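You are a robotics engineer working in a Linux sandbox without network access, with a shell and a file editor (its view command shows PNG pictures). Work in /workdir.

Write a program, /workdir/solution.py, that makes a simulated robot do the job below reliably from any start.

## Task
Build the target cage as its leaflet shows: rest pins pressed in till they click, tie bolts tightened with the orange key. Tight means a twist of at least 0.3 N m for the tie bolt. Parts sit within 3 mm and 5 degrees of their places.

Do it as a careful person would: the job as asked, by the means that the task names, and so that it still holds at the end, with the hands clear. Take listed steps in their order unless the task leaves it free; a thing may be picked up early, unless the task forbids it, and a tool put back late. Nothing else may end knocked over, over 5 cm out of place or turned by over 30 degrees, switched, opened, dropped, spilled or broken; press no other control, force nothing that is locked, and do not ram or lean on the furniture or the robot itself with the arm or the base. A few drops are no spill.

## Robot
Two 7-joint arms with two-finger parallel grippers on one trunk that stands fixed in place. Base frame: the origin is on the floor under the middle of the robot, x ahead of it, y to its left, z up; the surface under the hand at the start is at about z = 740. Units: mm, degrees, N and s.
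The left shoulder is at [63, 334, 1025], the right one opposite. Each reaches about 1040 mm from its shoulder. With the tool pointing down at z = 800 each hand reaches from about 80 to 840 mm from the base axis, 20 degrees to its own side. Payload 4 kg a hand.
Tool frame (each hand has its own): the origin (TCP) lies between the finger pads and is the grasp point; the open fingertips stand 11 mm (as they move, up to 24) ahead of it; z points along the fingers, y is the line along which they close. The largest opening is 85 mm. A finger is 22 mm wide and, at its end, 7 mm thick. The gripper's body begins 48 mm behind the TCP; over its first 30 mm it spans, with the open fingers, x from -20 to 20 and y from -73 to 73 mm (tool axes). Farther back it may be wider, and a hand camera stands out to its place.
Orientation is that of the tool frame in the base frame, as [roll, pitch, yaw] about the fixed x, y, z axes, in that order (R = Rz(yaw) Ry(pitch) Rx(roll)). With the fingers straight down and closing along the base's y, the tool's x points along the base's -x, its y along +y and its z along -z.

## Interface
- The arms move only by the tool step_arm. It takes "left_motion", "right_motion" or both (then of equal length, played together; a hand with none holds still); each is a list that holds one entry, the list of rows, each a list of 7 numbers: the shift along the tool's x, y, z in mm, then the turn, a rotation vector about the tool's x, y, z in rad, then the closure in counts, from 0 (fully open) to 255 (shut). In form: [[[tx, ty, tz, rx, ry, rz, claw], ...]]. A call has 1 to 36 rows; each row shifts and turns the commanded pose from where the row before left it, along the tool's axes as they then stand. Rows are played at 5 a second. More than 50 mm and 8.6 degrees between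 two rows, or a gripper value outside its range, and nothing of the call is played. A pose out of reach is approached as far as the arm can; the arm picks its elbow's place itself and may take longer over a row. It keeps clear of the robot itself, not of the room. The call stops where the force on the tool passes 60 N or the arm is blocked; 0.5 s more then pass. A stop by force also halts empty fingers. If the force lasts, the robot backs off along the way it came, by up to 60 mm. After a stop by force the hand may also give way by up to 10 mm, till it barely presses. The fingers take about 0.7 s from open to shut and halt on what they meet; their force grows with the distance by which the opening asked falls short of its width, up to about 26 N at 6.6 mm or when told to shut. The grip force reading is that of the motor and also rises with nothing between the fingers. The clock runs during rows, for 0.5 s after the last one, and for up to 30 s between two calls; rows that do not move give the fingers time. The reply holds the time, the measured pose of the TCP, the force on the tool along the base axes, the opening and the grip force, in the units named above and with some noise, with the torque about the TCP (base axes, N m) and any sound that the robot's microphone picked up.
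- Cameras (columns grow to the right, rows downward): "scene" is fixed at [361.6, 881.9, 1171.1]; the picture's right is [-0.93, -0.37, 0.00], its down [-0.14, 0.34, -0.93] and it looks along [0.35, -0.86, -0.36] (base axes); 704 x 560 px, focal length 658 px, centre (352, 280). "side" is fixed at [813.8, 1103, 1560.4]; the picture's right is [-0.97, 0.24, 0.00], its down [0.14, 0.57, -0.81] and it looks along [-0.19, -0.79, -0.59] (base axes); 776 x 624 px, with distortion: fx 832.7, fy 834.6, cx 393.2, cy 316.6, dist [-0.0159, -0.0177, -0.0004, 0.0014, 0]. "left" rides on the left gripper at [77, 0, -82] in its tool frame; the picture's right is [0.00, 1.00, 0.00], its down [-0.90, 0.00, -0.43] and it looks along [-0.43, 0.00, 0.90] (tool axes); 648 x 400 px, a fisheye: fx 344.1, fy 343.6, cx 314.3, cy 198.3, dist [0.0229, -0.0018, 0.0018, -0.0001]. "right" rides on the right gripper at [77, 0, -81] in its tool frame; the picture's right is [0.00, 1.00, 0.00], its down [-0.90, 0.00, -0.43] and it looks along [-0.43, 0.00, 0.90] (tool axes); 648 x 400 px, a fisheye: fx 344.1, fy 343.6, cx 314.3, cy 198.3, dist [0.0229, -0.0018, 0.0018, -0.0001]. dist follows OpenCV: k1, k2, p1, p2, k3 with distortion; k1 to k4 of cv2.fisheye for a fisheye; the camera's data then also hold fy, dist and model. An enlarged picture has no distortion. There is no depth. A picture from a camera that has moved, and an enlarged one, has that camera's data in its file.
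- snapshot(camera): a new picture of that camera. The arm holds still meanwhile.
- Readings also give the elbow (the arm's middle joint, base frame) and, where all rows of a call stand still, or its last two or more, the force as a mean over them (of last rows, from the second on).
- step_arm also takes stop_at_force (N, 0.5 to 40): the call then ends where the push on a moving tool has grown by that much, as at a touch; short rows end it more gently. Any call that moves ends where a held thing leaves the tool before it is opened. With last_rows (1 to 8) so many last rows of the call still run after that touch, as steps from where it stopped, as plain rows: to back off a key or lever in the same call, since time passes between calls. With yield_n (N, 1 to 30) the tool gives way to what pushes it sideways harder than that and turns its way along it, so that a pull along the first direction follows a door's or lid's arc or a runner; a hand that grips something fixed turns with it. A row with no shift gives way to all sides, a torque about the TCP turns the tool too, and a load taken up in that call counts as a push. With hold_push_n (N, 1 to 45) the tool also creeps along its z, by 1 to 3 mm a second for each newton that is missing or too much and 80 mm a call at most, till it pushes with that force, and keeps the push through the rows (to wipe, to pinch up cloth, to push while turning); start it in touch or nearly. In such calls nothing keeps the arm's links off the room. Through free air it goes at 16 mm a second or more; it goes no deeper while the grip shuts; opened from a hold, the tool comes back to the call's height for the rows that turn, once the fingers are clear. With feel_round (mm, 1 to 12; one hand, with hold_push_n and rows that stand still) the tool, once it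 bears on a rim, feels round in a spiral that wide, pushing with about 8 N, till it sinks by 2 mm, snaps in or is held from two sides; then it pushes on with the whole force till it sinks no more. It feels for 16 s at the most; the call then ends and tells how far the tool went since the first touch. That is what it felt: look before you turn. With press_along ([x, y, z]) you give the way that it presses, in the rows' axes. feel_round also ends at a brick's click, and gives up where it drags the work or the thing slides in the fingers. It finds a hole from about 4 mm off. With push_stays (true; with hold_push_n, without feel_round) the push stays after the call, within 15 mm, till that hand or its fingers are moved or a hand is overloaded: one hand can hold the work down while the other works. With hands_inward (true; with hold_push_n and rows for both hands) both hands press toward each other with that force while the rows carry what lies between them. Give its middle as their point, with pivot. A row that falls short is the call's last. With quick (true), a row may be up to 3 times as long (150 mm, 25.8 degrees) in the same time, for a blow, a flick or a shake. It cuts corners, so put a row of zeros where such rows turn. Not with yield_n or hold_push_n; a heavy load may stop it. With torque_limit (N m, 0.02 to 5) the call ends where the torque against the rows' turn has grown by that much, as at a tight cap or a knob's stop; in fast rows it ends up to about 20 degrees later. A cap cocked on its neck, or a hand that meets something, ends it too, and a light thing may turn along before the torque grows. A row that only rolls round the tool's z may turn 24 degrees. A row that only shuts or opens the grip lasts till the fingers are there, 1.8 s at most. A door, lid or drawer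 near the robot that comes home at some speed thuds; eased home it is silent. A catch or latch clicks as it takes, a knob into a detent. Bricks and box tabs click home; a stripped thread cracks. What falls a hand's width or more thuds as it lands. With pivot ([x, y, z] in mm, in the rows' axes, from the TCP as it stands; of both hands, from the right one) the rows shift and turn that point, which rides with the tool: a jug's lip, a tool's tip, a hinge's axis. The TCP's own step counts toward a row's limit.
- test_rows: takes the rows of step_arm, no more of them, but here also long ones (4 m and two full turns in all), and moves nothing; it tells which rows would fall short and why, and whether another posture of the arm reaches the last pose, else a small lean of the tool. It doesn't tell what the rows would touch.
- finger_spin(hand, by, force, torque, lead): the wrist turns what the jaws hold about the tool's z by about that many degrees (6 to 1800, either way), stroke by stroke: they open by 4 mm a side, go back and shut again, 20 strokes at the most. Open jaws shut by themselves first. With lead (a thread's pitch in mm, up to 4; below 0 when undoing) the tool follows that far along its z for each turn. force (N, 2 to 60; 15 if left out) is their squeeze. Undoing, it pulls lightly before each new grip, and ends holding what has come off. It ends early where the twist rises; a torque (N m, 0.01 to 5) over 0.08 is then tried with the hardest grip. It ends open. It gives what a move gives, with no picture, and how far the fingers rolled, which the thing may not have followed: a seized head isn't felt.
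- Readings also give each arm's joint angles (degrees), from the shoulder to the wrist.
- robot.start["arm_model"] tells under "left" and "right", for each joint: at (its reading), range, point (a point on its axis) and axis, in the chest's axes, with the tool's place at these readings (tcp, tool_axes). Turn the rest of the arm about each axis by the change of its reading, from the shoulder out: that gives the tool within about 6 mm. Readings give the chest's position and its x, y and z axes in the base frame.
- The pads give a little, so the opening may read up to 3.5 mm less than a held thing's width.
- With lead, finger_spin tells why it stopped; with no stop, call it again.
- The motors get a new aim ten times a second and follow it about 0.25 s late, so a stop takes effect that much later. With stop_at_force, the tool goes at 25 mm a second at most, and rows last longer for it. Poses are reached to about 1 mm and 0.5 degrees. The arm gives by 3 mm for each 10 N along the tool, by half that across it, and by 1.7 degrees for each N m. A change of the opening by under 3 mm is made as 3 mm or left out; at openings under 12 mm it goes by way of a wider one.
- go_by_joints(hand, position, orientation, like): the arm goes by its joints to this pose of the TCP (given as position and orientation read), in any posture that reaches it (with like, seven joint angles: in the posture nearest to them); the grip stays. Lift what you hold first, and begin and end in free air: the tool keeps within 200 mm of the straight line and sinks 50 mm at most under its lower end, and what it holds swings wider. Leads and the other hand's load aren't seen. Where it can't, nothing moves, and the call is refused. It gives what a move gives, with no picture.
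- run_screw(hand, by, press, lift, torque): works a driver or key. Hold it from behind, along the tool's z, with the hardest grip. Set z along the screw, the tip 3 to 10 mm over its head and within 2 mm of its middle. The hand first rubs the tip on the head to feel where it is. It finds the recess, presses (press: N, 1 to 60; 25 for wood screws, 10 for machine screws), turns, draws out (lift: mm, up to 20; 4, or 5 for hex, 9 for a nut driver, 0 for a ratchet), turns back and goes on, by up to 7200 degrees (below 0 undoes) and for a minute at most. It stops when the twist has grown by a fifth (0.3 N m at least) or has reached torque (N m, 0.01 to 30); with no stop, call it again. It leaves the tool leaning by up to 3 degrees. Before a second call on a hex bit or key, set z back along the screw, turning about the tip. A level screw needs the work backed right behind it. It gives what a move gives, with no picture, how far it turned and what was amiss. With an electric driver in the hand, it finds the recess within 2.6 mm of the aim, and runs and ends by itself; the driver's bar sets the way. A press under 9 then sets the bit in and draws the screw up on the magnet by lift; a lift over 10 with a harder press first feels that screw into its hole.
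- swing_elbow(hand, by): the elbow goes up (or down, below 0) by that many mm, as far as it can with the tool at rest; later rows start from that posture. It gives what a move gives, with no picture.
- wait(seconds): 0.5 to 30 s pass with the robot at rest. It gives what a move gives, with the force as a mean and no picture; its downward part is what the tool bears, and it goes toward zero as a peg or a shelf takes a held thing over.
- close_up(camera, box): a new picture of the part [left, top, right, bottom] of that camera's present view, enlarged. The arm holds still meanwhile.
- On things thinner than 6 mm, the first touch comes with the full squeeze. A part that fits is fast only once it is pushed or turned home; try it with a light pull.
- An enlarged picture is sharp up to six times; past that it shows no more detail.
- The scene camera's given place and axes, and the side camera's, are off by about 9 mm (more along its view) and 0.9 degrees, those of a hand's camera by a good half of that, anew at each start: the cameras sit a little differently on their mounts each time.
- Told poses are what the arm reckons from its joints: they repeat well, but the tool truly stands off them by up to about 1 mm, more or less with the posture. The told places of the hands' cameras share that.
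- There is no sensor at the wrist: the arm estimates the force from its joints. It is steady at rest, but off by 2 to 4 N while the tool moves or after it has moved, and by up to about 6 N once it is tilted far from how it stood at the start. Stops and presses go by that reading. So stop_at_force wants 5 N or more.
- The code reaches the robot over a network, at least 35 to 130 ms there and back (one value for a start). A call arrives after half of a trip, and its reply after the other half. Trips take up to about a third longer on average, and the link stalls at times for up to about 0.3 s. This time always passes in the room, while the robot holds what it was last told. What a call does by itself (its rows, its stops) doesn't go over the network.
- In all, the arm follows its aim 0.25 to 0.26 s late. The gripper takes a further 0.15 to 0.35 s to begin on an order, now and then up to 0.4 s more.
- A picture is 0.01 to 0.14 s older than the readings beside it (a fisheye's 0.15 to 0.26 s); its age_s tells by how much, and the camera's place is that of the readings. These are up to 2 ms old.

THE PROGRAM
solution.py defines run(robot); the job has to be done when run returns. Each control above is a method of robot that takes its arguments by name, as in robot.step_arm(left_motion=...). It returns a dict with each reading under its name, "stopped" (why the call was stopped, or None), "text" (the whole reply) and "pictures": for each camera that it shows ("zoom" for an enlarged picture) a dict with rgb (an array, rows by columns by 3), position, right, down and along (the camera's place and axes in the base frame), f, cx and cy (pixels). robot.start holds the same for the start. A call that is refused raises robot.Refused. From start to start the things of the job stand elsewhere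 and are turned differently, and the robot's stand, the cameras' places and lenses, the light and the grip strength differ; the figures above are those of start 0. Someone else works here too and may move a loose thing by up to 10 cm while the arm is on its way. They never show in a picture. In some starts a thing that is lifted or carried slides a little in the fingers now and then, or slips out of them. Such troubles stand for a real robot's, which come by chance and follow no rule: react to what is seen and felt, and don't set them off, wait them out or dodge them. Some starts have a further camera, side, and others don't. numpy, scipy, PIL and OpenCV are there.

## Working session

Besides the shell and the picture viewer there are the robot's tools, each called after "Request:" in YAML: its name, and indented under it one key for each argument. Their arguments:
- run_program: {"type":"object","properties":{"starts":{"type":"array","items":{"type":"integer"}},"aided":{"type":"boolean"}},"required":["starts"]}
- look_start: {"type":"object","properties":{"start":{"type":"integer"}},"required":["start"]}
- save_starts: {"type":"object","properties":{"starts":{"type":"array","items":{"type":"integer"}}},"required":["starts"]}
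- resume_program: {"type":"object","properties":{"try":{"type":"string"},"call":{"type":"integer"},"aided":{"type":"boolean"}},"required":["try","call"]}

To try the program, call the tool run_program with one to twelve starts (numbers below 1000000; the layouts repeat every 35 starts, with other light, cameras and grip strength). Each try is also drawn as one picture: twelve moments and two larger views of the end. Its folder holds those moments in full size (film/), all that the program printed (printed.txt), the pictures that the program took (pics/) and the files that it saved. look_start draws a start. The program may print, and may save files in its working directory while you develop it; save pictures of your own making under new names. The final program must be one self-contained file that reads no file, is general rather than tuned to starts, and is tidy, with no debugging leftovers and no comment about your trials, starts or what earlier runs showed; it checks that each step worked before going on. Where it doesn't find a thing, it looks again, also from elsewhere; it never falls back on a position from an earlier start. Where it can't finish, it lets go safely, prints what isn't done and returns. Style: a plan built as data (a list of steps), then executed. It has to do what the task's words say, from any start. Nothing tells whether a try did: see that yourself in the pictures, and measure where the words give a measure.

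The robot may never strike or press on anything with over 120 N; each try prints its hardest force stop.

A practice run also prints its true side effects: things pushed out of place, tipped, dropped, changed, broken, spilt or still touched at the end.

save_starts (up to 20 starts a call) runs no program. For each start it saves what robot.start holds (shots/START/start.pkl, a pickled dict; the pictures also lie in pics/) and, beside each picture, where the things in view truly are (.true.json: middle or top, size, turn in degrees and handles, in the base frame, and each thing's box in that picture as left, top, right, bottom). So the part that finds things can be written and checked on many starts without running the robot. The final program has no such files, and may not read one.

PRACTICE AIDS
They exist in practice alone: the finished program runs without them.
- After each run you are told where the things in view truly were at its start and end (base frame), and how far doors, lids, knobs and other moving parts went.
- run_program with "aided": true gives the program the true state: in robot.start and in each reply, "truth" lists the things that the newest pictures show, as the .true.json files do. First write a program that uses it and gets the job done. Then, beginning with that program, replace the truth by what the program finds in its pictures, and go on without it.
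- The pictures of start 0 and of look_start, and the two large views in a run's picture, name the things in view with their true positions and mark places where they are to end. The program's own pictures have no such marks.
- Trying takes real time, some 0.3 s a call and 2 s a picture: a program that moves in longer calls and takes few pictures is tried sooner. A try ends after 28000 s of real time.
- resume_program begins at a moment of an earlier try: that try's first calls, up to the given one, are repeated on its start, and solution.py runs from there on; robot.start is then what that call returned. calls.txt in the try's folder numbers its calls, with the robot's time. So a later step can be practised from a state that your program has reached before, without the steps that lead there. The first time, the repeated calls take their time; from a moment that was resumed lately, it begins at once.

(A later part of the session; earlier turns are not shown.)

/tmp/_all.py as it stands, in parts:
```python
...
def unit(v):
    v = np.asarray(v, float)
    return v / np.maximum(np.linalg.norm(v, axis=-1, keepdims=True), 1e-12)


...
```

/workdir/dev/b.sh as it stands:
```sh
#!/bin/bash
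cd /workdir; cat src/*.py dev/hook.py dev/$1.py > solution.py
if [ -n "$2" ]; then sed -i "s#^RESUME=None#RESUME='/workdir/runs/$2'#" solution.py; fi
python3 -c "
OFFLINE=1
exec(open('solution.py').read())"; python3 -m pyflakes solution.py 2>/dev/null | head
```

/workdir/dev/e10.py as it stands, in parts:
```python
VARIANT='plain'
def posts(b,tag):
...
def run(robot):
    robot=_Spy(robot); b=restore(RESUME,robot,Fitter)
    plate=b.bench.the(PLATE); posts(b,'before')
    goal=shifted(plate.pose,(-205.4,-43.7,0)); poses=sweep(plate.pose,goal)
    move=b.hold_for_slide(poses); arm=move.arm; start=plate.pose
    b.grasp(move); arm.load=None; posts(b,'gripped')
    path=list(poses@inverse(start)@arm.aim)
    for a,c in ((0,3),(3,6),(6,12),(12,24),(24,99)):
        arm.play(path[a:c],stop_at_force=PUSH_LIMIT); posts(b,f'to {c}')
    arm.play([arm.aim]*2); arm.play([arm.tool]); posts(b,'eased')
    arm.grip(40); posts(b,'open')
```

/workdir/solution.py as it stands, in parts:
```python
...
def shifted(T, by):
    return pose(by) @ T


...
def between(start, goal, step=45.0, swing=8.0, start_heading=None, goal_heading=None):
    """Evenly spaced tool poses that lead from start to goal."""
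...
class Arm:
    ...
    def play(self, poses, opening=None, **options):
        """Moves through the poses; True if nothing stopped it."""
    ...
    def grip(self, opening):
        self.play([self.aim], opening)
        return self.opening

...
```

Request:
resume_program:
  try: "027_start73"
  call: 537
  aided: true

```text
start 73: the program crashed; ended at 750 s after 0 calls; force stops 0; side effects: none; picture: runs/028_start73/film.png
truly, at the start (base frame, mm): cage base plate middle [693.0, 63.0, 747.0], turned -85.0 degrees; hexagon post middle [479.0, 272.0, 770.0], turned -131.0 degrees; hexagon post middle [436.0, -65.0, 770.0], turned 34.0 degrees; hexagon post middle [666.0, 199.0, 770.0], turned -88.0 degrees; hexagon post middle [524.0, 180.0, 770.0], turned 128.0 degrees; hexagon post middle [467.0, 213.0, 770.0], turned 169.0 degrees; hexagon post middle [777.0, 228.0, 760.0], turned -90.0 degrees; hexagon post middle [540.0, 354.0, 760.0], turned -32.0 degrees; hexagon post middle [799.0, 367.0, 770.0], turned 95.0 degrees; long cage bar middle [459.0, 79.0, 748.0], turned -89.0 degrees; short cage bar middle [579.0, -19.0, 748.0], turned -101.0 degrees; long cage bar middle [526.0, 34.0, 748.0], turned -87.0 degrees; short cage bar middle [577.0, 98.0, 748.0], turned -95.0 degrees; tie bolt middle [644.0, -126.0, 814.0], turned -83.0 degrees; tie bolt middle [652.0, -190.0, 814.0], turned -83.0 degrees; tie bolt middle [704.0, -119.0, 814.0], turned -83.0 degrees
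truly, at the end (base frame, mm): cage base plate middle [693.0, 63.0, 747.0], turned -85.0 degrees; hexagon post middle [649.0, 139.0, 776.0], turned -85.0 degrees; hexagon post middle [664.0, -20.0, 776.0], turned 34.0 degrees; hexagon post middle [736.0, -14.0, 776.0], turned -85.0 degrees; hexagon post middle [721.0, 146.0, 837.0], turned 155.0 degrees; hexagon post middle [664.0, -20.0, 837.0], turned 156.0 degrees; hexagon post middle [649.0, 139.0, 837.0], turned 155.0 degrees; hexagon post middle [736.0, -14.0, 837.0], turned 156.0 degrees; hexagon post middle [721.0, 146.0, 776.0], turned 156.0 degrees; long cage bar middle [729.0, 66.0, 807.0], turned -85.0 degrees; short cage bar middle [700.0, -17.0, 868.0], turned -175.0 degrees; long cage bar middle [657.0, 60.0, 807.0], turned -85.0 degrees; short cage bar middle [685.0, 143.0, 868.0], turned -175.0 degrees; tie bolt middle [650.0, 139.0, 819.0], turned -39.0 degrees; tie bolt middle [736.0, -13.0, 819.0], turned -57.0 degrees; tie bolt middle [721.0, 146.0, 819.0], turned -39.0 degrees
Traceback (most recent call last):
  File "solution.py", line 3149, in run
    robot=_Spy(robot); b=restore(RESUME,robot,Fitter)
                                 ^^^^^^
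NameError: name 'RESUME' is not defined
```

```bash
cd /workdir; printf 'RESUME=None\nMAXT=14\n' >> dev/e10.py; dev/b.sh e10 027_start73/ck537.pkl
```

```text
(no output)
```

Request:
resume_program:
  try: "027_start73"
  call: 537
  aided: true

```text
start 73: the program ran to its end; ended at 774 s after 33 calls; force stops 0; side effects: tc bolt3 is still touched; picture: runs/029_start73/film.png
truly, at the start (base frame, mm): cage base plate middle [693.0, 63.0, 747.0], turned -85.0 degrees; hexagon post middle [479.0, 272.0, 770.0], turned -131.0 degrees; hexagon post middle [436.0, -65.0, 770.0], turned 34.0 degrees; hexagon post middle [666.0, 199.0, 770.0], turned -88.0 degrees; hexagon post middle [524.0, 180.0, 770.0], turned 128.0 degrees; hexagon post middle [467.0, 213.0, 770.0], turned 169.0 degrees; hexagon post middle [777.0, 228.0, 760.0], turned -90.0 degrees; hexagon post middle [540.0, 354.0, 760.0], turned -32.0 degrees; hexagon post middle [799.0, 367.0, 770.0], turned 95.0 degrees; long cage bar middle [459.0, 79.0, 748.0], turned -89.0 degrees; short cage bar middle [579.0, -19.0, 748.0], turned -101.0 degrees; long cage bar middle [526.0, 34.0, 748.0], turned -87.0 degrees; short cage bar middle [577.0, 98.0, 748.0], turned -95.0 degrees; tie bolt middle [644.0, -126.0, 814.0], turned -83.0 degrees; tie bolt middle [652.0, -190.0, 814.0], turned -83.0 degrees; tie bolt middle [704.0, -119.0, 814.0], turned -83.0 degrees
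truly, at the end (base frame, mm): cage base plate middle [494.0, 22.0, 747.0], turned -85.0 degrees; hexagon post middle [450.0, 97.0, 777.0], turned -100.0 degrees; hexagon post middle [465.0, -62.0, 776.0], turned 21.0 degrees; hexagon post middle [538.0, -54.0, 776.0], turned -84.0 degrees; hexagon post middle [522.0, 104.0, 837.0], turned 155.0 degrees; hexagon post middle [465.0, -61.0, 837.0], turned 155.0 degrees; hexagon post middle [450.0, 98.0, 838.0], turned 156.0 degrees; hexagon post middle [538.0, -54.0, 837.0], turned 156.0 degrees; hexagon post middle [523.0, 105.0, 776.0], turned 156.0 degrees; long cage bar middle [530.0, 25.0, 807.0], turned -85.0 degrees; short cage bar middle [502.0, -58.0, 868.0], turned -174.0 degrees; long cage bar middle [457.0, 18.0, 807.0], turned -85.0 degrees; short cage bar middle [486.0, 101.0, 868.0], turned -175.0 degrees; tie bolt middle [451.0, 98.0, 819.0], turned -38.0 degrees; tie bolt middle [538.0, -54.0, 819.0], turned -60.0 degrees; tie bolt middle [522.0, 105.0, 819.0], turned -39.0 degrees
[   3|   1|t750|c539|v131] before [693.0, 63.0, 747.0] -85.0 Ln-:0/0 Ln+:-1/0 Lf-:1/0 Lf+:0/0 Un-:0/0 Un+:1/0 Uf-:0/0 Uf+:1/0 [0.8, 2.6, -1.3]
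[  21|   2|t759|c548|v132] gripped [693.0, 63.0, 747.0] -85.0 Ln-:0/0 Ln+:-1/0 Lf-:1/0 Lf+:0/0 Un-:1/0 Un+:0/0 Uf-:-1/0 Uf+:1/0 [-0.7, 0.4, 5.5]
[  31|   2|t761|c551|v132] to 3 [690.0, 62.0, 747.0] -84.0 Ln-:-1/0 Ln+:-3/0 Lf-:0/0 Lf+:0/0 Un-:0/0 Un+:0/0 Uf-:-1/0 Uf+:0/0 [10.0, 5.9, 1.8]
[  39|   2|t762|c554|v132] to 6 [679.0, 59.0, 748.0] -85.0 Ln-:-2/1 Ln+:-4/1 Lf-:1/1 Lf+:1/1 Lf+:1/1 Un-:1/1 Un+:1/1 Uf-:-1/1 Uf+:1/1 [11.0, 5.9, 1.4]
[  51|   2|t764|c557|v132] to 12 [649.0, 52.0, 747.0] -85.0 Ln-:-6/0 Ln+:-7/0 Lf-:1/0 Lf+:1/0 Un-:1/0 Un+:1/0 Uf-:-1/0 Uf+:1/0 [12.7, 5.8, -1.0]
[  72|   2|t767|c560|v132] to 24 [590.0, 41.0, 747.0] -85.0 Ln-:-12/0 Ln+:-12/0 Lf-:1/0 Lf+:1/0 Un-:1/0 Un+:0/0 Uf-:0/0 Uf+:1/0 [11.3, 6.3, 1.0]
[ 104|   3|t771|c563|v132] to 99 [494.0, 22.0, 747.0] -85.0 Ln-:-15/0 Ln-:-15/0 Ln+:-14/0 Lf-:1/0 Lf+:1/0 Un-:1/0 Un+:0/0 Uf-:0/0 Uf+:1/0 [10.4, 4.4, 2.2]
[ 119|   3|t773|c567|v132] eased [494.0, 22.0, 747.0] -85.0 Ln-:-15/0 Ln+:-14/0 Lf-:1/0 Lf+:1/0 Un-:1/0 Un+:0/0 Uf-:0/0 Uf+:1/0 [6.1, 1.4, 3.0]
[ 127|   3|t774|c570|v132] open [494.0, 22.0, 747.0] -85.0 Ln-:-15/0 Ln+:-14/0 Lf-:1/0 Lf+:1/0 Un-:1/0 Un+:0/0 Uf-:0/0 Uf+:1/0 [3.5, 2.1, 2.5]
```

```bash
cd /workdir; python3 - <<'E'
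s=open('dev/e10.py').read()
i=s.index("    path=list(")
s=s[:i]+'''    exec(VARIANT,globals(),locals())
    arm.play([arm.aim]*2); arm.play([arm.tool]); arm.grip(40); posts(b,'open')
RESUME=None
MAXT=14
'''
s=s.replace("VARIANT='plain'","VARIANT=open('/workdir/dev/variant.py').read()")
s=s.replace("posts(b,'before')","pass").replace("; posts(b,'gripped')","")
open('dev/e10.py','w').write(s)
E
cat > dev/variant.py <<'E'
g=shifted(arm.aim,(-205.4,-43.7,0))
arm.play(between(arm.aim,g,22)); posts(b,'fast')
E
cat > dev/bv.sh <<'E'
#!/bin/bash
cd /workdir; dev/b.sh e10 $1; python3 - <<'P'
s=open('solution.py').read()
open('solution.py','w').write(s.replace("open('/workdir/dev/variant.py').read()",repr(open('dev/variant.py').read())))
P
E
chmod +x dev/bv.sh; dev/bv.sh 027_start73/ck537.pkl
```

```text
(no output)
```

Request:
resume_program:
  try: "027_start73"
  call: 537
  aided: true

```text
start 73: the program ran to its end; ended at 765 s after 15 calls; force stops 0; side effects: tc bolt3 is still touched; picture: runs/030_start73/film.png
truly, at the start (base frame, mm): cage base plate middle [693.0, 63.0, 747.0], turned -85.0 degrees; hexagon post middle [479.0, 272.0, 770.0], turned -131.0 degrees; hexagon post middle [436.0, -65.0, 770.0], turned 34.0 degrees; hexagon post middle [666.0, 199.0, 770.0], turned -88.0 degrees; hexagon post middle [524.0, 180.0, 770.0], turned 128.0 degrees; hexagon post middle [467.0, 213.0, 770.0], turned 169.0 degrees; hexagon post middle [777.0, 228.0, 760.0], turned -90.0 degrees; hexagon post middle [540.0, 354.0, 760.0], turned -32.0 degrees; hexagon post middle [799.0, 367.0, 770.0], turned 95.0 degrees; long cage bar middle [459.0, 79.0, 748.0], turned -89.0 degrees; short cage bar middle [579.0, -19.0, 748.0], turned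 -101.0 degrees; long cage bar middle [526.0, 34.0, 748.0], turned -87.0 degrees; short cage bar middle [577.0, 98.0, 748.0], turned -95.0 degrees; tie bolt middle [644.0, -126.0, 814.0], turned -83.0 degrees; tie bolt middle [652.0, -190.0, 814.0], turned -83.0 degrees; tie bolt middle [704.0, -119.0, 814.0], turned -83.0 degrees
truly, at the end (base frame, mm): cage base plate middle [495.0, 21.0, 747.0], turned -84.0 degrees; hexagon post middle [451.0, 97.0, 776.0], turned -87.0 degrees; hexagon post middle [467.0, -62.0, 776.0], turned 33.0 degrees; hexagon post middle [539.0, -55.0, 776.0], turned -84.0 degrees; hexagon post middle [523.0, 104.0, 837.0], turned 155.0 degrees; hexagon post middle [467.0, -62.0, 837.0], turned 155.0 degrees; hexagon post middle [451.0, 97.0, 837.0], turned 153.0 degrees; hexagon post middle [538.0, -55.0, 837.0], turned 156.0 degrees; hexagon post middle [523.0, 104.0, 776.0], turned 156.0 degrees; long cage bar middle [531.0, 24.0, 807.0], turned -84.0 degrees; short cage bar middle [502.0, -59.0, 868.0], turned -174.0 degrees; long cage bar middle [459.0, 17.0, 807.0], turned -84.0 degrees; short cage bar middle [487.0, 100.0, 868.0], turned -174.0 degrees; tie bolt middle [451.0, 97.0, 819.0], turned -38.0 degrees; tie bolt middle [538.0, -55.0, 819.0], turned -56.0 degrees; tie bolt middle [523.0, 104.0, 819.0], turned -39.0 degrees
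[  46|   2|t762|c547|v132] fast [495.0, 21.0, 747.0] -84.0 Ln-:-3/0 Ln+:-3/0 Lf-:0/0 Lf-:0/0 Lf+:0/0 Un-:-3/0 Un+:-1/0 Uf-:-1/0 Uf+:0/0 [10.7, 4.2, 0.0]
[  63|   3|t765|c552|v132] open [495.0, 21.0, 747.0] -84.0 Ln-:-3/0 Ln+:-3/0 Lf-:0/0 Lf+:0/0 Un-:-3/0 Un+:-1/0 Uf-:-1/0 Uf+:0/0 [2.1, 1.8, 0.8]
```

```bash
cd /workdir; cat > dev/variant.py <<'E'
d=np.array((-205.4,-43.7,0)); a=arm.aim; path=[]
for s in np.linspace(0,1,9)[1:]: path.append(shifted(a,d*(1-np.cos(np.pi*s))/2))
path.append(shifted(path[-1],-unit(d)*6))
arm.play(path); posts(b,'faster')
E
dev/bv.sh 027_start73/ck537.pkl
```

```text
(no output)
```

Request:
resume_program:
  try: "027_start73"
  call: 537
  aided: true

```text
start 73: the program ran to its end; ended at 764 s after 15 calls; force stops 0; side effects: none; picture: runs/031_start73/film.png
truly, at the start (base frame, mm): cage base plate middle [693.0, 63.0, 747.0], turned -85.0 degrees; hexagon post middle [479.0, 272.0, 770.0], turned -131.0 degrees; hexagon post middle [436.0, -65.0, 770.0], turned 34.0 degrees; hexagon post middle [666.0, 199.0, 770.0], turned -88.0 degrees; hexagon post middle [524.0, 180.0, 770.0], turned 128.0 degrees; hexagon post middle [467.0, 213.0, 770.0], turned 169.0 degrees; hexagon post middle [777.0, 228.0, 760.0], turned -90.0 degrees; hexagon post middle [540.0, 354.0, 760.0], turned -32.0 degrees; hexagon post middle [799.0, 367.0, 770.0], turned 95.0 degrees; long cage bar middle [459.0, 79.0, 748.0], turned -89.0 degrees; short cage bar middle [579.0, -19.0, 748.0], turned -101.0 degrees; long cage bar middle [526.0, 34.0, 748.0], turned -87.0 degrees; short cage bar middle [577.0, 98.0, 748.0], turned -95.0 degrees; tie bolt middle [644.0, -126.0, 814.0], turned -83.0 degrees; tie bolt middle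 [652.0, -190.0, 814.0], turned -83.0 degrees; tie bolt middle [704.0, -119.0, 814.0], turned -83.0 degrees
truly, at the end (base frame, mm): cage base plate middle [498.0, 21.0, 747.0], turned -85.0 degrees; hexagon post middle [454.0, 97.0, 776.0], turned -87.0 degrees; hexagon post middle [469.0, -63.0, 776.0], turned 33.0 degrees; hexagon post middle [541.0, -56.0, 776.0], turned -85.0 degrees; hexagon post middle [526.0, 103.0, 837.0], turned 154.0 degrees; hexagon post middle [469.0, -62.0, 837.0], turned 155.0 degrees; hexagon post middle [454.0, 97.0, 837.0], turned 155.0 degrees; hexagon post middle [541.0, -55.0, 837.0], turned 156.0 degrees; hexagon post middle [527.0, 104.0, 776.0], turned 156.0 degrees; long cage bar middle [534.0, 24.0, 807.0], turned -85.0 degrees; short cage bar middle [505.0, -59.0, 868.0], turned -174.0 degrees; long cage bar middle [461.0, 17.0, 807.0], turned -85.0 degrees; short cage bar middle [490.0, 100.0, 868.0], turned -175.0 degrees; tie bolt middle [455.0, 97.0, 819.0], turned -38.0 degrees; tie bolt middle [541.0, -56.0, 819.0], turned -56.0 degrees; tie bolt middle [526.0, 104.0, 819.0], turned -39.0 degrees
[  67|   2|t761|c547|v132] faster [498.0, 21.0, 747.0] -85.0 Ln-:-2/0 Ln+:-1/0 Lf-:1/0 Lf+:0/0 Un-:0/0 Un+:0/0 Uf-:-1/0 Uf+:1/0 [5.0, -0.4, 7.0]
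[  89|   2|t764|c552|v132] open [498.0, 21.0, 747.0] -85.0 Ln-:-2/0 Ln+:-2/0 Lf-:1/0 Lf+:0/0 Un-:0/0 Un+:0/0 Uf-:-1/0 Uf+:1/0 [2.0, 2.9, 1.3]
```

```bash
cd /workdir; grep -n "" runs/027_start85/log.txt | sed -n '/STEP tighten/,$p' | grep -v "roll \|holder\|load \|tip " | cut -c1-330 | head -60; cat dev/scr.sh
```

```text
215:[1561|  77|t766|c553|v139] STEP tighten a tie bolt (1 of 4)
216:[1565|  78|t766|c554|v139] slide right long bar (0, 0, 0) 20.0 1.68 [-140.95, -51.3, 0.0, 0.0, 0.0, 0.0]
217:[1570|  78|t770|c557|v140] take long bar right 20.0 0.98 202 [0.31, 0.48, 0.21, -0.14, -0.03, 0.12]
218:[1581|  78|t775|c560|v140] grip 23.9 [0.12, 0.17, 1.64]
219:[1643|  78|t783|c562|v140] slid [8.69, 2.62, 2.99] None [4.44, 1.61, 1.44, -0.23, -0.85, 0.3]
221:[1673|  79|t787|c569|v143] STEP tighten a tie bolt (1 of 4)
222:[1679|  79|t791|c573|v144] take key right 0.0 1.0 116 [-0.31, -0.28, 0.22, -0.88, 0.27, -0.45]
223:[1685|  79|t797|c576|v144] grip 15.6 [0.39, -0.85, -1.4]
224:[1689|  79|t799|c577|v144] STEP tighten a tie bolt (1 of 4)
229:[1888|  80|t868|c583|v146] screw t: 868.0 | left_position: [421.8, 635.1, 1079.4] | left_orientation: [-180.0, -0.2, 40.1] | left_force: [-1.0, 1.3, 0.5] | left_torque: [-0.27, -0.36, -0.02] | left_grip_width: 33.8 | left_finger_force: 0.1 | left_joint angles: [-48.5, 23.0, -13.2, 72.1, 5.2, 85.3, -4.2] | left_elbow: [163.9,
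230:[1892|  80|t870|c584|v146] STEP tighten a tie bolt (1 of 4)
235:[2108|  80|t941|c590|v148]   ! run_screw None the twist has grown
236:[2108|  80|t941|c590|v148] screw t: 940.9 | left_position: [421.9, 635.1, 1079.4] | left_orientation: [-180.0, -0.2, 40.1] | left_force: [1.3, 2.0, -0.2] | left_torque: [-0.28, 0.24, -0.04] | left_grip_width: 33.8 | left_finger_force: 0.0 | left_joint angles: [-48.5, 23.0, -13.1, 72.1, 5.1, 85.3, -4.1] | left_elbow: [164.0, 
271:[2302|  82|t987|c629|v154] TROUBLE the key does not come out of the bolt 
272:[2302|  82|t987|c629|v154] STEP take stock after a surprise
276:[2328|  83|t1001|c635|v156] lower 26.0 0.79 0.79 [-0.35, 0.0] [-2.5, 0.2, 6.3] 
278:[2336|  83|t1005|c640|v158] inspect key 1.0 116 [0.28, -0.04, 0.07, -0.71, 0.04, -0.27]
279:[2365|  86|t1022|c652|v162] review 4 False {}
280:[2365|  86|t1022|c652|v162] STEP tighten a tie bolt (1 of 4)
281:[2370|  86|t1026|c654|v162] unwind right [115.7, -55.0, 86.9, 79.4, 27.4, 77.7, 54.9] [564.11, -359.24, 1070.05]
282:[2383|  86|t1038|c659|v163] take key right 0.0 1.0 116 [0.5, -1.15, 0.03, -0.23, 0.02, 0.33]
283:[2390|  86|t1044|c662|v163] grip 15.6 [-0.06, 0.63, 0.13]
284:[2393|  86|t1046|c663|v163] STEP tighten a tie bolt (1 of 4)
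289:[2488|  87|t1068|c669|v165]   ! run_screw None the twist has grown
290:[2488|  87|t1068|c669|v165] screw t: 1068.4 | left_position: [421.8, 635.1, 1079.4] | left_orientation: [-180.0, -0.2, 40.1] | left_force: [-0.4, 1.8, -0.2] | left_torque: [-0.16, -0.11, 0.02] | left_grip_width: 33.8 | left_finger_force: 0.0 | left_joint angles: [-48.4, 22.9, -12.9, 72.1, 5.1, 85.3, -4.1] | left_elbow: [164.
298:[2533|  87|t1079|c678|v167] STEP tighten a tie bolt (2 of 4)
302:[2552|  88|t1090|c684|v169] lower 26.0 0.84 0.84 [0.92, -0.35] [-1.3, -0.6, 0.6] 
304:[2559|  88|t1094|c689|v171] inspect key 1.0 116 [-0.21, -0.53, 0.2, -0.78, -0.02, -0.22]
305:[2559|  88|t1094|c689|v171] STEP tighten a tie bolt (2 of 4)
306:[2561|  89|t1094|c690|v171] slide right long bar (0, 0, 0) 10.0 1.62 [-73.36, -15.59, 0.0, 0.0, 0.0, 0.0]
307:[2566|  89|t1098|c693|v172] take long bar right 10.0 0.98 207 [0.14, -0.24, -0.11, -0.13, 0.07, -0.34]
308:[2580|  89|t1104|c696|v172] grip 23.9 [-0.21, 0.71, -0.38]
309:[2634|  89|t1108|c698|v172] slid [7.04, 0.97, -0.15] None [3.58, 2.03, -0.38, 0.12, -0.58, 0.56]
311:[2665|  89|t1113|c705|v175] STEP tighten a tie bolt (2 of 4)
312:[2670|  89|t1116|c709|v176] take key right 0.0 1.0 116 [0.3, 0.13, 0.04, -0.24, 0.0, -0.01]
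313:[2675|  89|t1122|c712|v176] grip 15.6 [-0.33, -0.27, -0.01]
314:[2679|  89|t1124|c713|v176] STEP tighten a tie bolt (2 of 4)
319:[2875|  90|t1187|c719|v178] screw t: 1186.7 | left_position: [421.9, 635.0, 1079.4] | left_orientation: [-180.0, -0.2, 40.1] | left_force: [-1.7, 0.9, 1.4] | left_torque: [-0.29, -0.33, -0.21] | left_grip_width: 33.8 | left_finger_force: 0.1 | left_joint angles: [-48.3, 22.9, -12.8, 72.1, 5.0, 85.3, -4.1] | left_elbow: [164.
320:[2878|  90|t1188|c720|v178] STEP tighten a tie bolt (2 of 4)
325:[3011|  91|t1242|c726|v180]   ! run_screw None the twist has grown
326:[3011|  91|t1242|c726|v180] screw t: 1241.9 | left_position: [421.8, 635.1, 1079.4] | left_orientation: [-180.0, -0.2, 40.1] | left_force: [-2.2, 0.4, 0.7] | left_torque: [-0.05, -0.36, 0.0] | left_grip_width: 33.8 | left_finger_force: 0.0 | left_joint angles: [-48.2, 22.9, -12.7, 72.1, 5.0, 85.3, -4.0] | left_elbow: [164.0,
336:[3062|  91|t1254|c737|v182] STEP tighten a tie bolt (3 of 4)
341:[3250|  92|t1322|c743|v184] screw t: 1322.0 | left_position: [421.9, 635.0, 1079.4] | left_orientation: [-180.0, -0.2, 40.1] | left_force: [-1.2, 1.2, 0.2] | left_torque: [-0.25, -0.14, -0.01] | left_grip_width: 33.8 | left_finger_force: 0.0 | left_joint angles: [-48.2, 22.9, -12.6, 72.1, 4.9, 85.3, -4.0] | left_elbow: [164.
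342:[3253|  92|t1324|c744|v184] STEP tighten a tie bolt (3 of 4)
347:[3379|  92|t1379|c750|v186]   ! run_screw None the twist has grown
348:[3379|  92|t1379|c750|v186] screw t: 1378.8 | left_position: [421.9, 635.0, 1079.4] | left_orientation: [-180.0, -0.2, 40.1] | left_force: [-2.3, 0.3, 1.2] | left_torque: [-0.09, -0.16, -0.07] | left_grip_width: 33.8 | left_finger_force: 0.2 | left_joint angles: [-48.1, 22.9, -12.5, 72.1, 4.9, 85.3, -4.0] | left_elbow: [164.
357:[3405|  93|t1390|c760|v188] STEP tighten a tie bolt (4 of 4)
362:[3523|  94|t1455|c766|v190] screw t: 1454.8 | left_position: [421.9, 635.0, 1079.4] | left_orientation: [-180.0, -0.2, 40.1] | left_force: [-0.5, 0.1, 0.8] | left_torque: [-0.09, -0.1, -0.04] | left_grip_width: 33.8 | left_finger_force: 0.0 | left_joint angles: [-48.1, 22.9, -12.4, 72.1, 4.9, 85.3, -3.9] | left_elbow: [164.0
363:[3525|  94|t1456|c767|v190] STEP tighten a tie bolt (4 of 4)
368:[3639|  94|t1513|c773|v192]   ! run_screw None the twist has grown
369:[3639|  94|t1513|c773|v192] screw t: 1512.9 | left_position: [421.8, 635.1, 1079.4] | left_orientation: [-180.0, -0.2, 40.1] | left_force: [-1.1, 0.6, 0.6] | left_torque: [-0.27, -0.39, -0.06] | left_grip_width: 33.8 | left_finger_force: 0.0 | left_joint angles: [-48.0, 22.9, -12.3, 72.1, 4.8, 85.3, -3.9] | left_elbow: [165.
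378:[3694|  95|t1524|c783|v194] STEP put the key back
382:[3718|  95|t1534|c789|v196] lower 26.0 0.99 0.99 [0.87, 0.24] [-1.3, -0.4, 0.8] 
384:[3728|  96|t1538|c794|v198] inspect key 1.0 116 [0.74, 0.5, 0.12, -0.74, 0.02, 0.05]
385:[3728|  96|t1538|c794|v198] STEP slide the cage back
386:[3732|  97|t1538|c795|v198] slide right long bar (0, 0, 0) 20.0 1.66 [149.77, 53.24, 0.0, 0.0, 0.0, 36.74]
387:[3737|  97|t1543|c798|v199] take long bar right 20.0 1.0 209 [-1.82, 0.14, 0.17, 0.01, -0.02, 0.1]
388:[3743|  97|t1547|c801|v199] grip 23.9 [-0.57, -0.52, -1.03]
389:[3780|  97|t1557|c804|v199] slid [-13.23, -7.34, 3.77] None [-5.63, -1.73, -1.63, -0.38, 0.92, -0.43]
391:[3797|  98|t1568|c813|v202] end
#!/bin/bash
# tightening part of a log, compact
python3 - "$@" <<'P'
import sys,re
run=sys.argv[1]; a=float(sys.argv[2]) if len(sys.argv)>2 else 0; b=float(sys.argv[3]) if len(sys.argv)>3 else 1e9
on=False; rolls=[]
for l in open(f'/workdir/runs/{run}/log.txt'):
    m=re.match(r'\[ *\d+\| *\d+\|t(\d+)\|c(\d+)\|v(-?\d+)\] (.*)',l)
    if not m: continue
    t,c,v,s=m.groups()
    on=on or 'STEP tighten' in s
    if not on or not a<=int(t)<=b or 'test_rows' in s or s=='CK' or s.startswith('idle') or s.startswith('  ! run_screw'): continue
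    if s.startswith('roll'):
        p=s.replace('[',' ').replace(']',' ').replace(',',' ').split(); rolls.append(f'{p[1]}/{p[2]}'); last=s; continue
    if rolls: print('   rolls',' '.join(rolls),'|',last[:90]); rolls=[]
    if s.startswith('screw'):
        d=dict(x.split(': ',1) for x in s[6:].split(' | ') if ': ' in x); h='left' if float(d['left_finger_force'])>5 else 'right'
        s='screw '+' '.join(d.get(k,'') for k in ('turned','stopped',h+'_position',h+'_orientation',h+'_force',h+'_grip_width',h+'_finger_force'))+' j '+d[h+'_joint angles']
    print(f't{t} c{c} v{v}',s.replace(', ',' ')[:210])
P
```

```bash
cd /workdir; dev/scr.sh 027_start85 800 1260 | cut -c1-420; for s in 70 71 72 73 76 87 88 90 95 98 104; do echo == $s; dev/scr.sh 027_start$s | grep -E "rolls" | cut -c1-200 | sed 's/|.*//' | awk '{printf "%s %s %s (n=%d); ", $(NF-2),$(NF-1),$NF,NF-1} END {print ""}'; done
```

```text
t803 c580 v145 tip 0.81 62 0.7 0.6 49
t803 c580 v145 load key 0.81 62 [0.05 0.05 -0.22 0.0 -0.0 0.0]
t803 c581 v146 holder plate 0.72 1189 1637 [0.08 -0.42 0.08] -90.57 0.05
t803 c581 v146 bolt 0.44 54 [-0.41 -0.45 0.07] tip [1.06 0.05 89.45] 0.1
t868 c583 v146 screw 451.0  [585.4 -157.2 978.1] [-180.0 1.7 -161.1] [-1.1 -1.4 -1.5] 15.6 40.1 j [23.8 34.9 10.7 70.6 -6.5 73.4 -174.4]
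t870 c584 v146 STEP tighten a tie bolt (1 of 4)
t876 c587 v147 tip 0.83 64 0.63 0.63 44
t876 c587 v147 load key 0.83 64 [0.2 0.02 -0.21 0.0 -0.0 0.0]
t876 c588 v148 holder plate 0.72 1211 1654 [0.23 0.06 0.07] -90.57 0.05
t876 c588 v148 bolt 0.49 57 [-0.25 -0.33 0.06] tip [1.26 0.07 89.24] 0.1
t941 c590 v148 screw 263.0 the twist has grown [586.3 -156.4 970.7] [-179.8 0.9 -73.4] [-0.4 0.4 -1.2] 16.0 39.9 j [4.3 39.1 -26.2 68.2 15.8 75.9 -102.5]
   rolls -0.02/0.0 -0.02/0.0 0.39/0.0 0.43/0.4 0.18/0.4 0.3/0.4 0.26/0.4 0.31/0.4 0.25/0.4 0.22/0.4 0.28/0.4 0.23/0.4 0.18/0.4 0.17/0.4 0.19/0.4 0.31/0.4 0.28/0.4 0.18/0.4 0.22/0.4 0.29/0.4 0.28/0.4 0.24/0.4 0.24/0.4 0.27/0.4 0.18/0.4 | roll 0.18 0.4 [-3.9, 6.3, 0.5] [0.3, 0.73] -145.6  
t969 c619 v149 tip 0.91 69 0.89 0.75 64
t969 c619 v149 load key 0.92 72 [0.42 -0.1 -0.47 -0.98 0.12 -0.05]
t969 c620 v150 holder plate 0.08 129 1638 [-0.04 -0.07 -0.0] -90.57 0.0
t977 c623 v151 tip 0.96 75 0.91 0.8 64
t977 c623 v151 load key 0.97 76 [0.11 0.09 -0.1 0.25 -0.03 0.0]
t977 c624 v152 holder plate 0.08 134 1645 [0.21 0.07 0.0] -90.62 0.0
t984 c627 v153 tip 0.96 76 0.89 0.75 64
t984 c627 v153 load key 0.95 73 [-0.23 0.01 0.05 0.15 0.13 0.01]
t984 c628 v154 holder plate 0.08 121 1666 [0.21 0.2 0.0] -90.64 0.0
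t987 c629 v154 TROUBLE the key does not come out of the bolt 
t987 c629 v154 STEP take stock after a surprise
t995 c632 v155 tip 0.97 75 0.88 0.72 63
t995 c632 v155 load key 1.0 76 [-0.17 0.05 0.18 0.22 0.04 -0.05]
t995 c633 v156 holder rack 0.92 406 462 [-0.1 -0.41 -0.02] 2.36 0.02
t1001 c635 v156 lower 26.0 0.79 0.79 [-0.35 0.0] [-2.5 0.2 6.3] 
t1005 c640 v158 holder rack 0.91 321 372 [0.02 0.22 -0.02] 2.33 0.02
t1005 c640 v158 inspect key 1.0 116 [0.28 -0.04 0.07 -0.71 0.04 -0.27]
t1022 c652 v162 review 4 False {}
t1022 c652 v162 STEP tighten a tie bolt (1 of 4)
t1026 c654 v162 unwind right [115.7 -55.0 86.9 79.4 27.4 77.7 54.9] [564.11 -359.24 1070.05]
t1038 c659 v163 take key right 0.0 1.0 116 [0.5 -1.15 0.03 -0.23 0.02 0.33]
t1044 c662 v163 grip 15.6 [-0.06 0.63 0.13]
t1046 c663 v163 STEP tighten a tie bolt (1 of 4)
t1050 c666 v164 tip 0.79 61 0.81 0.68 60
t1050 c666 v164 load key 1.0 77 [0.78 0.16 -1.51 0.42 -0.13 0.01]
t1050 c667 v165 holder plate 0.83 1351 1685 [-0.03 0.29 -0.0] -127.82 0.07
t1050 c667 v165 bolt 0.83 81 [0.32 -0.28 0.06] tip [0.27 -0.47 89.68] 0.42
t1068 c669 v165 screw 5.0 the twist has grown [583.0 -152.9 971.7] [179.8 0.1 -2.2] [-0.9 -0.7 0.7] 16.0 39.7 j [17.6 36.5 -2.0 68.7 1.4 75.1 -21.8]
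   rolls 0.12/0.0 0.27/0.0 0.6/0.0 1.05/0.0 | roll 1.05 0.0 [-4.8, -1.0, 1.3] [0.3, 1.1] -27.9  
t1079 c677 v166 tip 0.92 71 0.77 0.54 49
t1079 c677 v166 load key 0.92 71 [0.11 -0.13 -0.18 0.0 -0.0 -0.0]
t1079 c678 v167 holder plate 0.81 1303 1692 [-0.34 0.09 0.09] -128.65 0.08
t1079 c678 v167 STEP tighten a tie bolt (2 of 4)
t1084 c681 v168 tip 0.97 76 0.86 0.69 62
t1084 c681 v168 load key 0.94 72 [-0.54 0.06 0.9 -0.21 -0.31 -0.07]
t1084 c682 v169 holder rack 0.93 409 460 [0.59 -1.15 0.05] 2.21 0.01
t1090 c684 v169 lower 26.0 0.84 0.84 [0.92 -0.35] [-1.3 -0.6 0.6] 
t1094 c689 v171 holder rack 0.9 313 370 [-0.34 -0.03 -0.03] 2.35 0.02
t1094 c689 v171 inspect key 1.0 116 [-0.21 -0.53 0.2 -0.78 -0.02 -0.22]
t1094 c689 v171 STEP tighten a tie bolt (2 of 4)
t1094 c690 v171 slide right long bar (0 0 0) 10.0 1.62 [-73.36 -15.59 0.0 0.0 0.0 0.0]
t1098 c693 v172 take long bar right 10.0 0.98 207 [0.14 -0.24 -0.11 -0.13 0.07 -0.34]
t1104 c696 v172 grip 23.9 [-0.21 0.71 -0.38]
t1108 c698 v172 slid [7.04 0.97 -0.15] None [3.58 2.03 -0.38 0.12 -0.58 0.56]
t1113 c705 v175 holder plate 0.61 933 1601 [0.56 -0.3 0.12] -127.84 0.03
t1113 c705 v175 STEP tighten a tie bolt (2 of 4)
t1116 c709 v176 take key right 0.0 1.0 116 [0.3 0.13 0.04 -0.24 0.0 -0.01]
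t1122 c712 v176 grip 15.6 [-0.33 -0.27 -0.01]
t1124 c713 v176 STEP tighten a tie bolt (2 of 4)
t1128 c716 v177 tip 0.77 60 0.79 0.64 54
t1128 c716 v177 load key 0.77 60 [0.04 0.07 -0.3 -0.0 -0.0 0.01]
t1128 c717 v178 holder plate 0.78 1295 1728 [-0.6 -0.37 0.01] -127.73 0.02
t1128 c717 v178 bolt 0.4 49 [0.16 -0.23 0.02] tip [0.14 0.07 90.75] 0.1
t1187 c719 v178 screw 654.0  [613.1 -40.1 978.5] [-179.9 0.4 -114.7] [-0.9 -0.8 0.4] 15.6 40.1 j [30.2 47.1 7.3 47.2 -5.6 85.6 -139.5]
t1188 c720 v178 STEP tighten a tie bolt (2 of 4)
t1194 c723 v179 tip 0.99 77 0.79 0.64 54
t1194 c723 v179 load key 0.99 77 [0.17 0.01 -0.6 0.0 -0.01 0.0]
t1194 c724 v180 holder plate 0.79 1298 1719 [-0.02 0.25 -0.01] -127.8 0.03
t1194 c724 v180 bolt 0.42 51 [0.08 -0.14 0.03] tip [0.3 0.09 90.15] 0.11
t1242 c726 v180 screw 458.0 the twist has grown [613.3 -40.5 971.9] [179.6 0.0 79.1] [-1.2 0.6 0.1] 16.0 39.8 j [14.8 51.9 -38.0 46.8 29.2 88.0 37.6]
   rolls 0.0/0.0 -0.08/0.0 -0.07/-0.4 -0.08/-0.4 0.63/0.0 0.6/0.0 | roll 0.6 0.0 [-2.2, -2.2, 0.6] [0.27, 0.3] 27.2  
t1254 c736 v181 tip 0.9 69 0.95 0.88 63
t1254 c736 v181 load key 0.94 69 [0.05 -0.1 0.09 -0.0 -0.18 -0.04]
t1254 c737 v182 holder plate 0.76 1075 1436 [0.15 0.31 0.12] -128.42 0.05
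t1254 c737 v182 STEP tighten a tie bolt (3 of 4)
t1258 c740 v183 tip 1.0 77 0.82 0.79 56
t1258 c740 v183 load key 1.0 77 [0.23 0.09 -0.62 0.12 -0.03 -0.04]
t1258 c741 v184 holder plate 0.76 824 1081 [-0.82 0.75 -0.0] -127.95 0.02
t1258 c741 v184 bolt 0.44 52 [0.18 -0.04 0.03] tip [0.27 -0.1 89.61] 0.34
== 70
0.2/0.0 0.71/0.4 0.8/0.4 (n=5); -0.03/-0.4 0.38/-0.4 0.64/0.0 (n=5); 0.19/-0.4 0.79/0.0 0.66/0.0 (n=5); 0.1/0.0 0.47/0.0 0.77/0.4 (n=4); 
== 71
0.25/0.0 0.6/0.0 0.71/0.0 (n=5); 0.09/0.0 0.58/0.0 0.6/0.0 (n=4); 0.17/0.0 0.65/0.0 0.84/0.4 (n=5); 0.1/0.0 0.5/0.0 0.67/0.0 (n=3); 
== 72
rolls 0.41/0.0 0.63/0.0 (n=2); 0.45/0.0 0.53/0.0 0.73/0.0 (n=5); 0.12/0.0 0.49/0.0 0.63/0.0 (n=4); 0.31/0.0 0.43/0.0 0.85/0.0 (n=4); 
== 73
0.34/0.0 0.53/0.0 0.55/0.0 (n=5); 0.44/0.0 0.52/0.0 0.62/0.0 (n=5); -0.09/0.0 0.48/0.0 0.63/0.0 (n=3); 0.03/0.0 0.59/0.0 0.53/0.0 (n=3); 
== 76
0.36/0.0 0.51/0.0 0.51/0.0 (n=4); 0.47/0.4 0.5/0.4 0.52/0.4 (n=7); 0.48/0.6 0.52/1.1 0.57/1.9 (n=8); 0.41/0.4 0.5/0.4 0.62/0.6 (n=6); 
== 87
0.35/0.0 0.48/0.0 0.61/0.0 (n=4); 0.35/0.0 0.53/0.0 0.54/0.0 (n=4); -0.03/0.0 0.6/0.0 0.6/0.0 (n=4); 0.44/0.2 0.54/0.2 0.72/0.2 (n=9); 
== 88
0.34/0.5 0.51/0.5 0.59/0.8 (n=6); 0.31/0.0 0.6/0.5 0.65/1.2 (n=6); 0.44/0.5 0.51/0.5 0.56/0.8 (n=6); 0.38/0.0 0.57/0.5 0.64/0.8 (n=5); 
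== 90
0.07/0.0 0.51/0.0 0.63/0.5 (n=4); 0.12/0.0 0.43/0.0 0.75/0.5 (n=4); -0.09/0.0 0.51/0.0 0.59/0.0 (n=6); 0.13/0.0 0.71/0.0 0.6/0.0 (n=6); 
== 95
rolls 0.41/0.0 0.62/0.0 (n=2); 0.15/0.0 0.73/0.0 0.66/0.0 (n=4); 0.12/0.0 0.44/0.0 0.76/0.0 (n=4); 0.04/0.0 0.53/0.0 0.63/0.6 (n=5); 
== 98
0.14/0.0 0.6/0.0 0.59/0.4 (n=5); 0.27/0.0 0.57/0.0 0.64/0.4 (n=5); 0.02/0.0 0.4/0.0 0.67/0.0 (n=4); 0.17/0.0 0.6/0.4 0.53/0.4 (n=5); 
== 104
0.15/0.0 0.57/0.0 0.75/0.0 (n=5); 0.2/0.0 0.63/0.0 0.67/0.0 (n=3); 0.08/0.0 0.28/0.0 0.77/0.0 (n=4); 0.04/0.0 0.57/0.0 0.66/0.0 (n=4); 
```

```bash
cd /workdir; for s in 88 98; do echo == $s; grep -E "STEP stand|take post|load post|inspect post|TROUBLE" runs/027_start$s/log.txt | cut -c1-130 | sed 's/^\[[^t]*t/[t/'; done
```

```text
== 88
[t200|c107|v26] take post left -10.0 0.91 192 [-0.61, -0.01, 1.89, -5.09, 1.26, -0.41]
[t214|c114|v27] load post 0.87 135 [-0.2, 0.17, -0.45, 0.03, -0.16, 0.13]
[t222|c122|v30] inspect post 0.94 173 [-0.26, 0.42, 0.32, 0.15, 0.3, 0.1]
[t314|c196|v47] STEP stand a lower post (1 of 4)
[t319|c200|v48] take post left 25.0 0.91 92 [-0.93, -0.34, 0.14, 0.73, 0.11, -0.33]
[t330|c207|v49] load post 0.85 73 [0.25, -0.01, 0.2, 0.05, 0.51, 0.03]
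[t340|c216|v51] load post 0.83 69 [-0.1, 0.04, -0.02, 0.11, -0.46, 0.06]
[t346|c222|v53] load post 0.93 83 [-1.48, 0.04, 2.31, 0.03, 0.32, 0.03]
[t353|c228|v55] load post 0.95 85 [0.06, -0.01, -0.09, 0.0, -0.05, 0.02]
[t360|c236|v58] inspect post 0.91 94 [-0.17, 0.1, 0.41, 0.96, -0.27, 0.21]
[t360|c236|v58] STEP stand a lower post (2 of 4)
[t366|c240|v59] take post left 15.0 0.95 144 [-0.7, -0.71, -0.12, 0.0, 0.0, -2.79]
[t376|c247|v60] load post 0.86 127 [0.24, 0.04, -0.13, 0.27, -0.01, 0.06]
[t384|c255|v63] inspect post 0.96 151 [-0.04, 0.05, 0.62, 0.21, -0.0, 0.03]
[t384|c255|v63] STEP stand a lower post (3 of 4)
[t388|c259|v64] take post left 20.0 0.94 98 [-0.14, -0.43, -0.11, 0.0, -0.0, -0.71]
[t398|c266|v65] load post 0.67 81 [0.17, 0.4, -0.19, -0.02, 0.14, -0.01]
[t406|c274|v68] inspect post 0.98 112 [0.39, -0.15, 0.32, 0.16, 0.01, 0.25]
[t406|c274|v68] STEP stand a lower post (4 of 4)
[t411|c278|v69] take post left 15.0 0.95 157 [-1.19, -1.31, -0.14, 0.0, 0.0, 1.3]
[t422|c285|v70] load post 0.95 139 [0.2, 0.04, -0.54, 0.09, -0.14, 0.04]
[t429|c293|v73] inspect post 0.98 141 [0.4, -0.03, 0.63, 0.06, 0.13, -0.09]
[t474|c331|v83] STEP stand an upper post (1 of 4)
[t483|c335|v84] take post left -35.0 0.8 160 [0.29, -2.16, -0.13, 0.28, -0.21, 0.89]
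[t496|c342|v85] load post 0.68 102 [-0.25, 0.23, -0.31, -0.06, 0.17, -0.02]
[t504|c350|v88] inspect post 0.82 101 [-0.17, -0.25, 0.18, 0.09, -0.39, -5.03]
[t504|c350|v88] STEP stand an upper post (1 of 4)
[t515|c356|v89] take post right 15.0 0.89 164 [-0.58, 0.57, 0.33, 0.24, -0.04, -0.82]
[t524|c362|v90] load post 0.87 144 [-0.26, -0.66, -0.35, -0.24, 0.14, 0.01]
[t531|c370|v93] inspect post 0.89 165 [-0.17, 0.26, 0.67, 0.21, -0.04, -0.08]
[t531|c370|v93] STEP stand an upper post (2 of 4)
[t535|c374|v94] take post right 25.0 0.92 94 [-2.35, -0.67, -4.03, 0.0, -0.0, -6.59]
[t546|c381|v95] load post 0.88 80 [-0.21, -0.54, -0.33, -0.11, -0.69, -0.05]
[t553|c389|v98] inspect post 0.91 91 [0.34, -0.13, 0.31, -0.4, 0.29, 0.28]
[t553|c389|v98] STEP stand an upper post (3 of 4)
[t556|c393|v99] take post right 10.0 0.93 191 [-0.63, -0.29, -0.12, 0.01, 0.0, 6.27]
[t567|c400|v100] load post 0.84 138 [-0.05, -0.7, -0.3, -0.14, -0.24, 0.04]
[t574|c408|v103] inspect post 0.89 171 [0.15, 0.1, 0.52, 0.17, 0.0, -0.54]
[t574|c408|v103] STEP stand an upper post (4 of 4)
[t584|c414|v104] take post left 25.0 0.91 95 [-1.86, -0.67, -0.06, -0.0, -0.0, 1.28]
[t595|c421|v105] load post 0.88 76 [0.02, 0.34, -0.22, -0.08, -0.84, -0.05]
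[t603|c429|v108] inspect post 0.87 85 [0.26, -0.21, 0.32, 1.0, -0.19, -0.57]
== 98
[t263|c165|v40] STEP stand a lower post (1 of 4)
[t282|c173|v41] take post left 25.0 0.97 102 [-1.62, 1.09, -0.74, 0.0, -0.0, -0.46]
[t292|c180|v42] load post 0.96 96 [0.36, -0.02, -0.25, 0.12, -0.03, 0.02]
[t300|c188|v45] inspect post 0.91 93 [-0.01, 0.1, 0.4, 0.87, 0.1, -0.22]
[t300|c188|v45] STEP stand a lower post (2 of 4)
[t304|c192|v46] take post left 15.0 0.93 182 [-1.42, -0.89, -0.79, -0.0, 0.0, 5.04]
[t316|c199|v47] load post 0.96 144 [0.41, -0.03, -0.34, 0.0, -0.1, 0.03]
[t323|c207|v50] inspect post 0.99 177 [0.59, 0.21, 0.48, 0.04, 0.04, -0.48]
[t323|c207|v50] STEP stand a lower post (3 of 4)
[t326|c211|v51] take post left 20.0 0.97 110 [-0.79, 0.32, -0.67, -0.0, -0.0, -1.83]
[t336|c218|v52] load post 0.68 111 [0.32, -0.03, -0.08, 0.11, -0.17, 0.03]
[t344|c226|v55] inspect post 0.99 115 [0.42, -0.58, 0.33, 0.03, -0.06, -0.29]
[t344|c226|v55] STEP stand a lower post (4 of 4)
[t348|c230|v56] take post left 10.0 0.94 190 [0.02, -1.9, -0.69, 0.0, 0.0, -1.02]
[t359|c237|v57] load post 0.83 120 [-0.05, -0.01, -0.22, -0.01, -0.22, 0.04]
[t367|c245|v60] inspect post 0.99 202 [0.13, -0.03, 0.41, 0.04, -0.03, -0.32]
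[t408|c283|v70] STEP stand an upper post (1 of 4)
[t414|c287|v71] take post left -10.0 0.85 147 [0.02, 0.54, -0.05, -0.94, 0.03, -0.83]
[t426|c294|v72] load post 0.8 120 [0.1, 0.04, -0.03, 0.05, -3.14, 0.03]
[t428|c297|v74] load post 0.88 137 [-0.03, 0.1, -0.03, 0.01, 0.07, -0.02]
[t435|c303|v76] load post 0.87 137 [0.04, -0.06, 0.02, 0.05, 0.05, 0.03]
[t441|c309|v78] load post 0.89 135 [0.02, 0.06, 0.0, 0.03, 0.11, 0.01]
[t447|c315|v80] load post 0.88 133 [0.05, 0.01, 0.01, 0.02, 0.06, 0.01]
[t453|c321|v82] load post 0.88 135 [-0.06, -0.1, 0.0, 0.05, -0.07, 0.03]
[t460|c327|v84] load post 0.89 135 [-0.02, 0.06, 0.02, 0.04, 0.01, 0.02]
[t466|c333|v86] load post 0.89 139 [0.02, -0.11, -0.04, 0.06, -0.06, 0.03]
[t472|c339|v88] load post 0.9 138 [-0.01, 0.1, 0.04, 0.01, 0.05, -0.05]
[t478|c345|v90] load post 0.9 140 [-0.04, -0.09, 0.02, 0.05, -0.08, -0.0]
[t485|c351|v92] load post 0.91 141 [-0.03, -0.0, 0.02, 0.05, -0.03, -0.0]
[t490|c355|v93] TROUBLE the post does not go into its place 
[t494|c358|v94] load post 0.92 149 [-0.16, 0.1, 0.18, 0.06, -0.05, -0.03]
[t502|c366|v97] inspect post 0.92 106 [0.39, 0.21, -0.01, -0.06, 0.09, 0.76]
[t532|c383|v101] STEP stand an upper post (1 of 4)
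[t536|c387|v102] take post left 25.0 0.91 92 [-0.37, -0.06, 0.07, 0.37, 0.57, -0.09]
[t546|c394|v103] load post 0.88 83 [0.27, 0.08, 0.14, -0.14, -0.22, -0.07]
[t554|c402|v106] inspect post 0.92 94 [0.01, 0.28, 0.35, 0.67, 0.62, 0.02]
[t554|c402|v106] STEP stand an upper post (2 of 4)
[t558|c406|v107] take post left 20.0 0.95 106 [-0.31, 0.29, 0.17, 0.05, -0.1, 0.15]
[t568|c413|v108] load post 0.89 127 [0.0, -0.11, -0.03, 0.1, -0.06, 0.1]
[t575|c421|v111] inspect post 0.9 129 [0.09, -0.22, 0.44, 0.15, -0.99, -0.4]
[t575|c421|v111] STEP stand an upper post (3 of 4)
[t578|c425|v112] take post left 20.0 0.95 107 [-0.25, -0.67, -0.7, -0.0, -0.0, -0.18]
[t589|c432|v113] load post 0.76 97 [0.23, 0.28, -0.04, -0.14, 0.18, -0.06]
[t597|c440|v116] inspect post 0.89 96 [0.16, 0.19, 0.54, -0.24, 0.7, 0.2]
[t597|c440|v116] STEP stand an upper post (4 of 4)
[t601|c444|v117] take post left 25.0 0.91 92 [-1.04, 0.11, -0.84, -0.0, -0.0, 3.83]
[t613|c451|v118] load post 0.88 83 [0.19, -0.01, -0.35, -0.01, -0.11, 0.0]
[t619|c457|v120] load post 0.9 85 [0.05, 0.23, -0.13, -0.09, -0.15, -0.03]
[t626|c463|v122] load post 0.9 85 [-0.03, 0.08, -0.16, -0.14, -0.26, -0.07]
[t632|c469|v124] load post 0.89 84 [-0.02, 0.13, -0.15, -0.19, -0.18, -0.1]
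[t640|c477|v127] inspect post 0.85 85 [0.08, 0.12, 0.54, -1.27, 0.2, -0.82]
```

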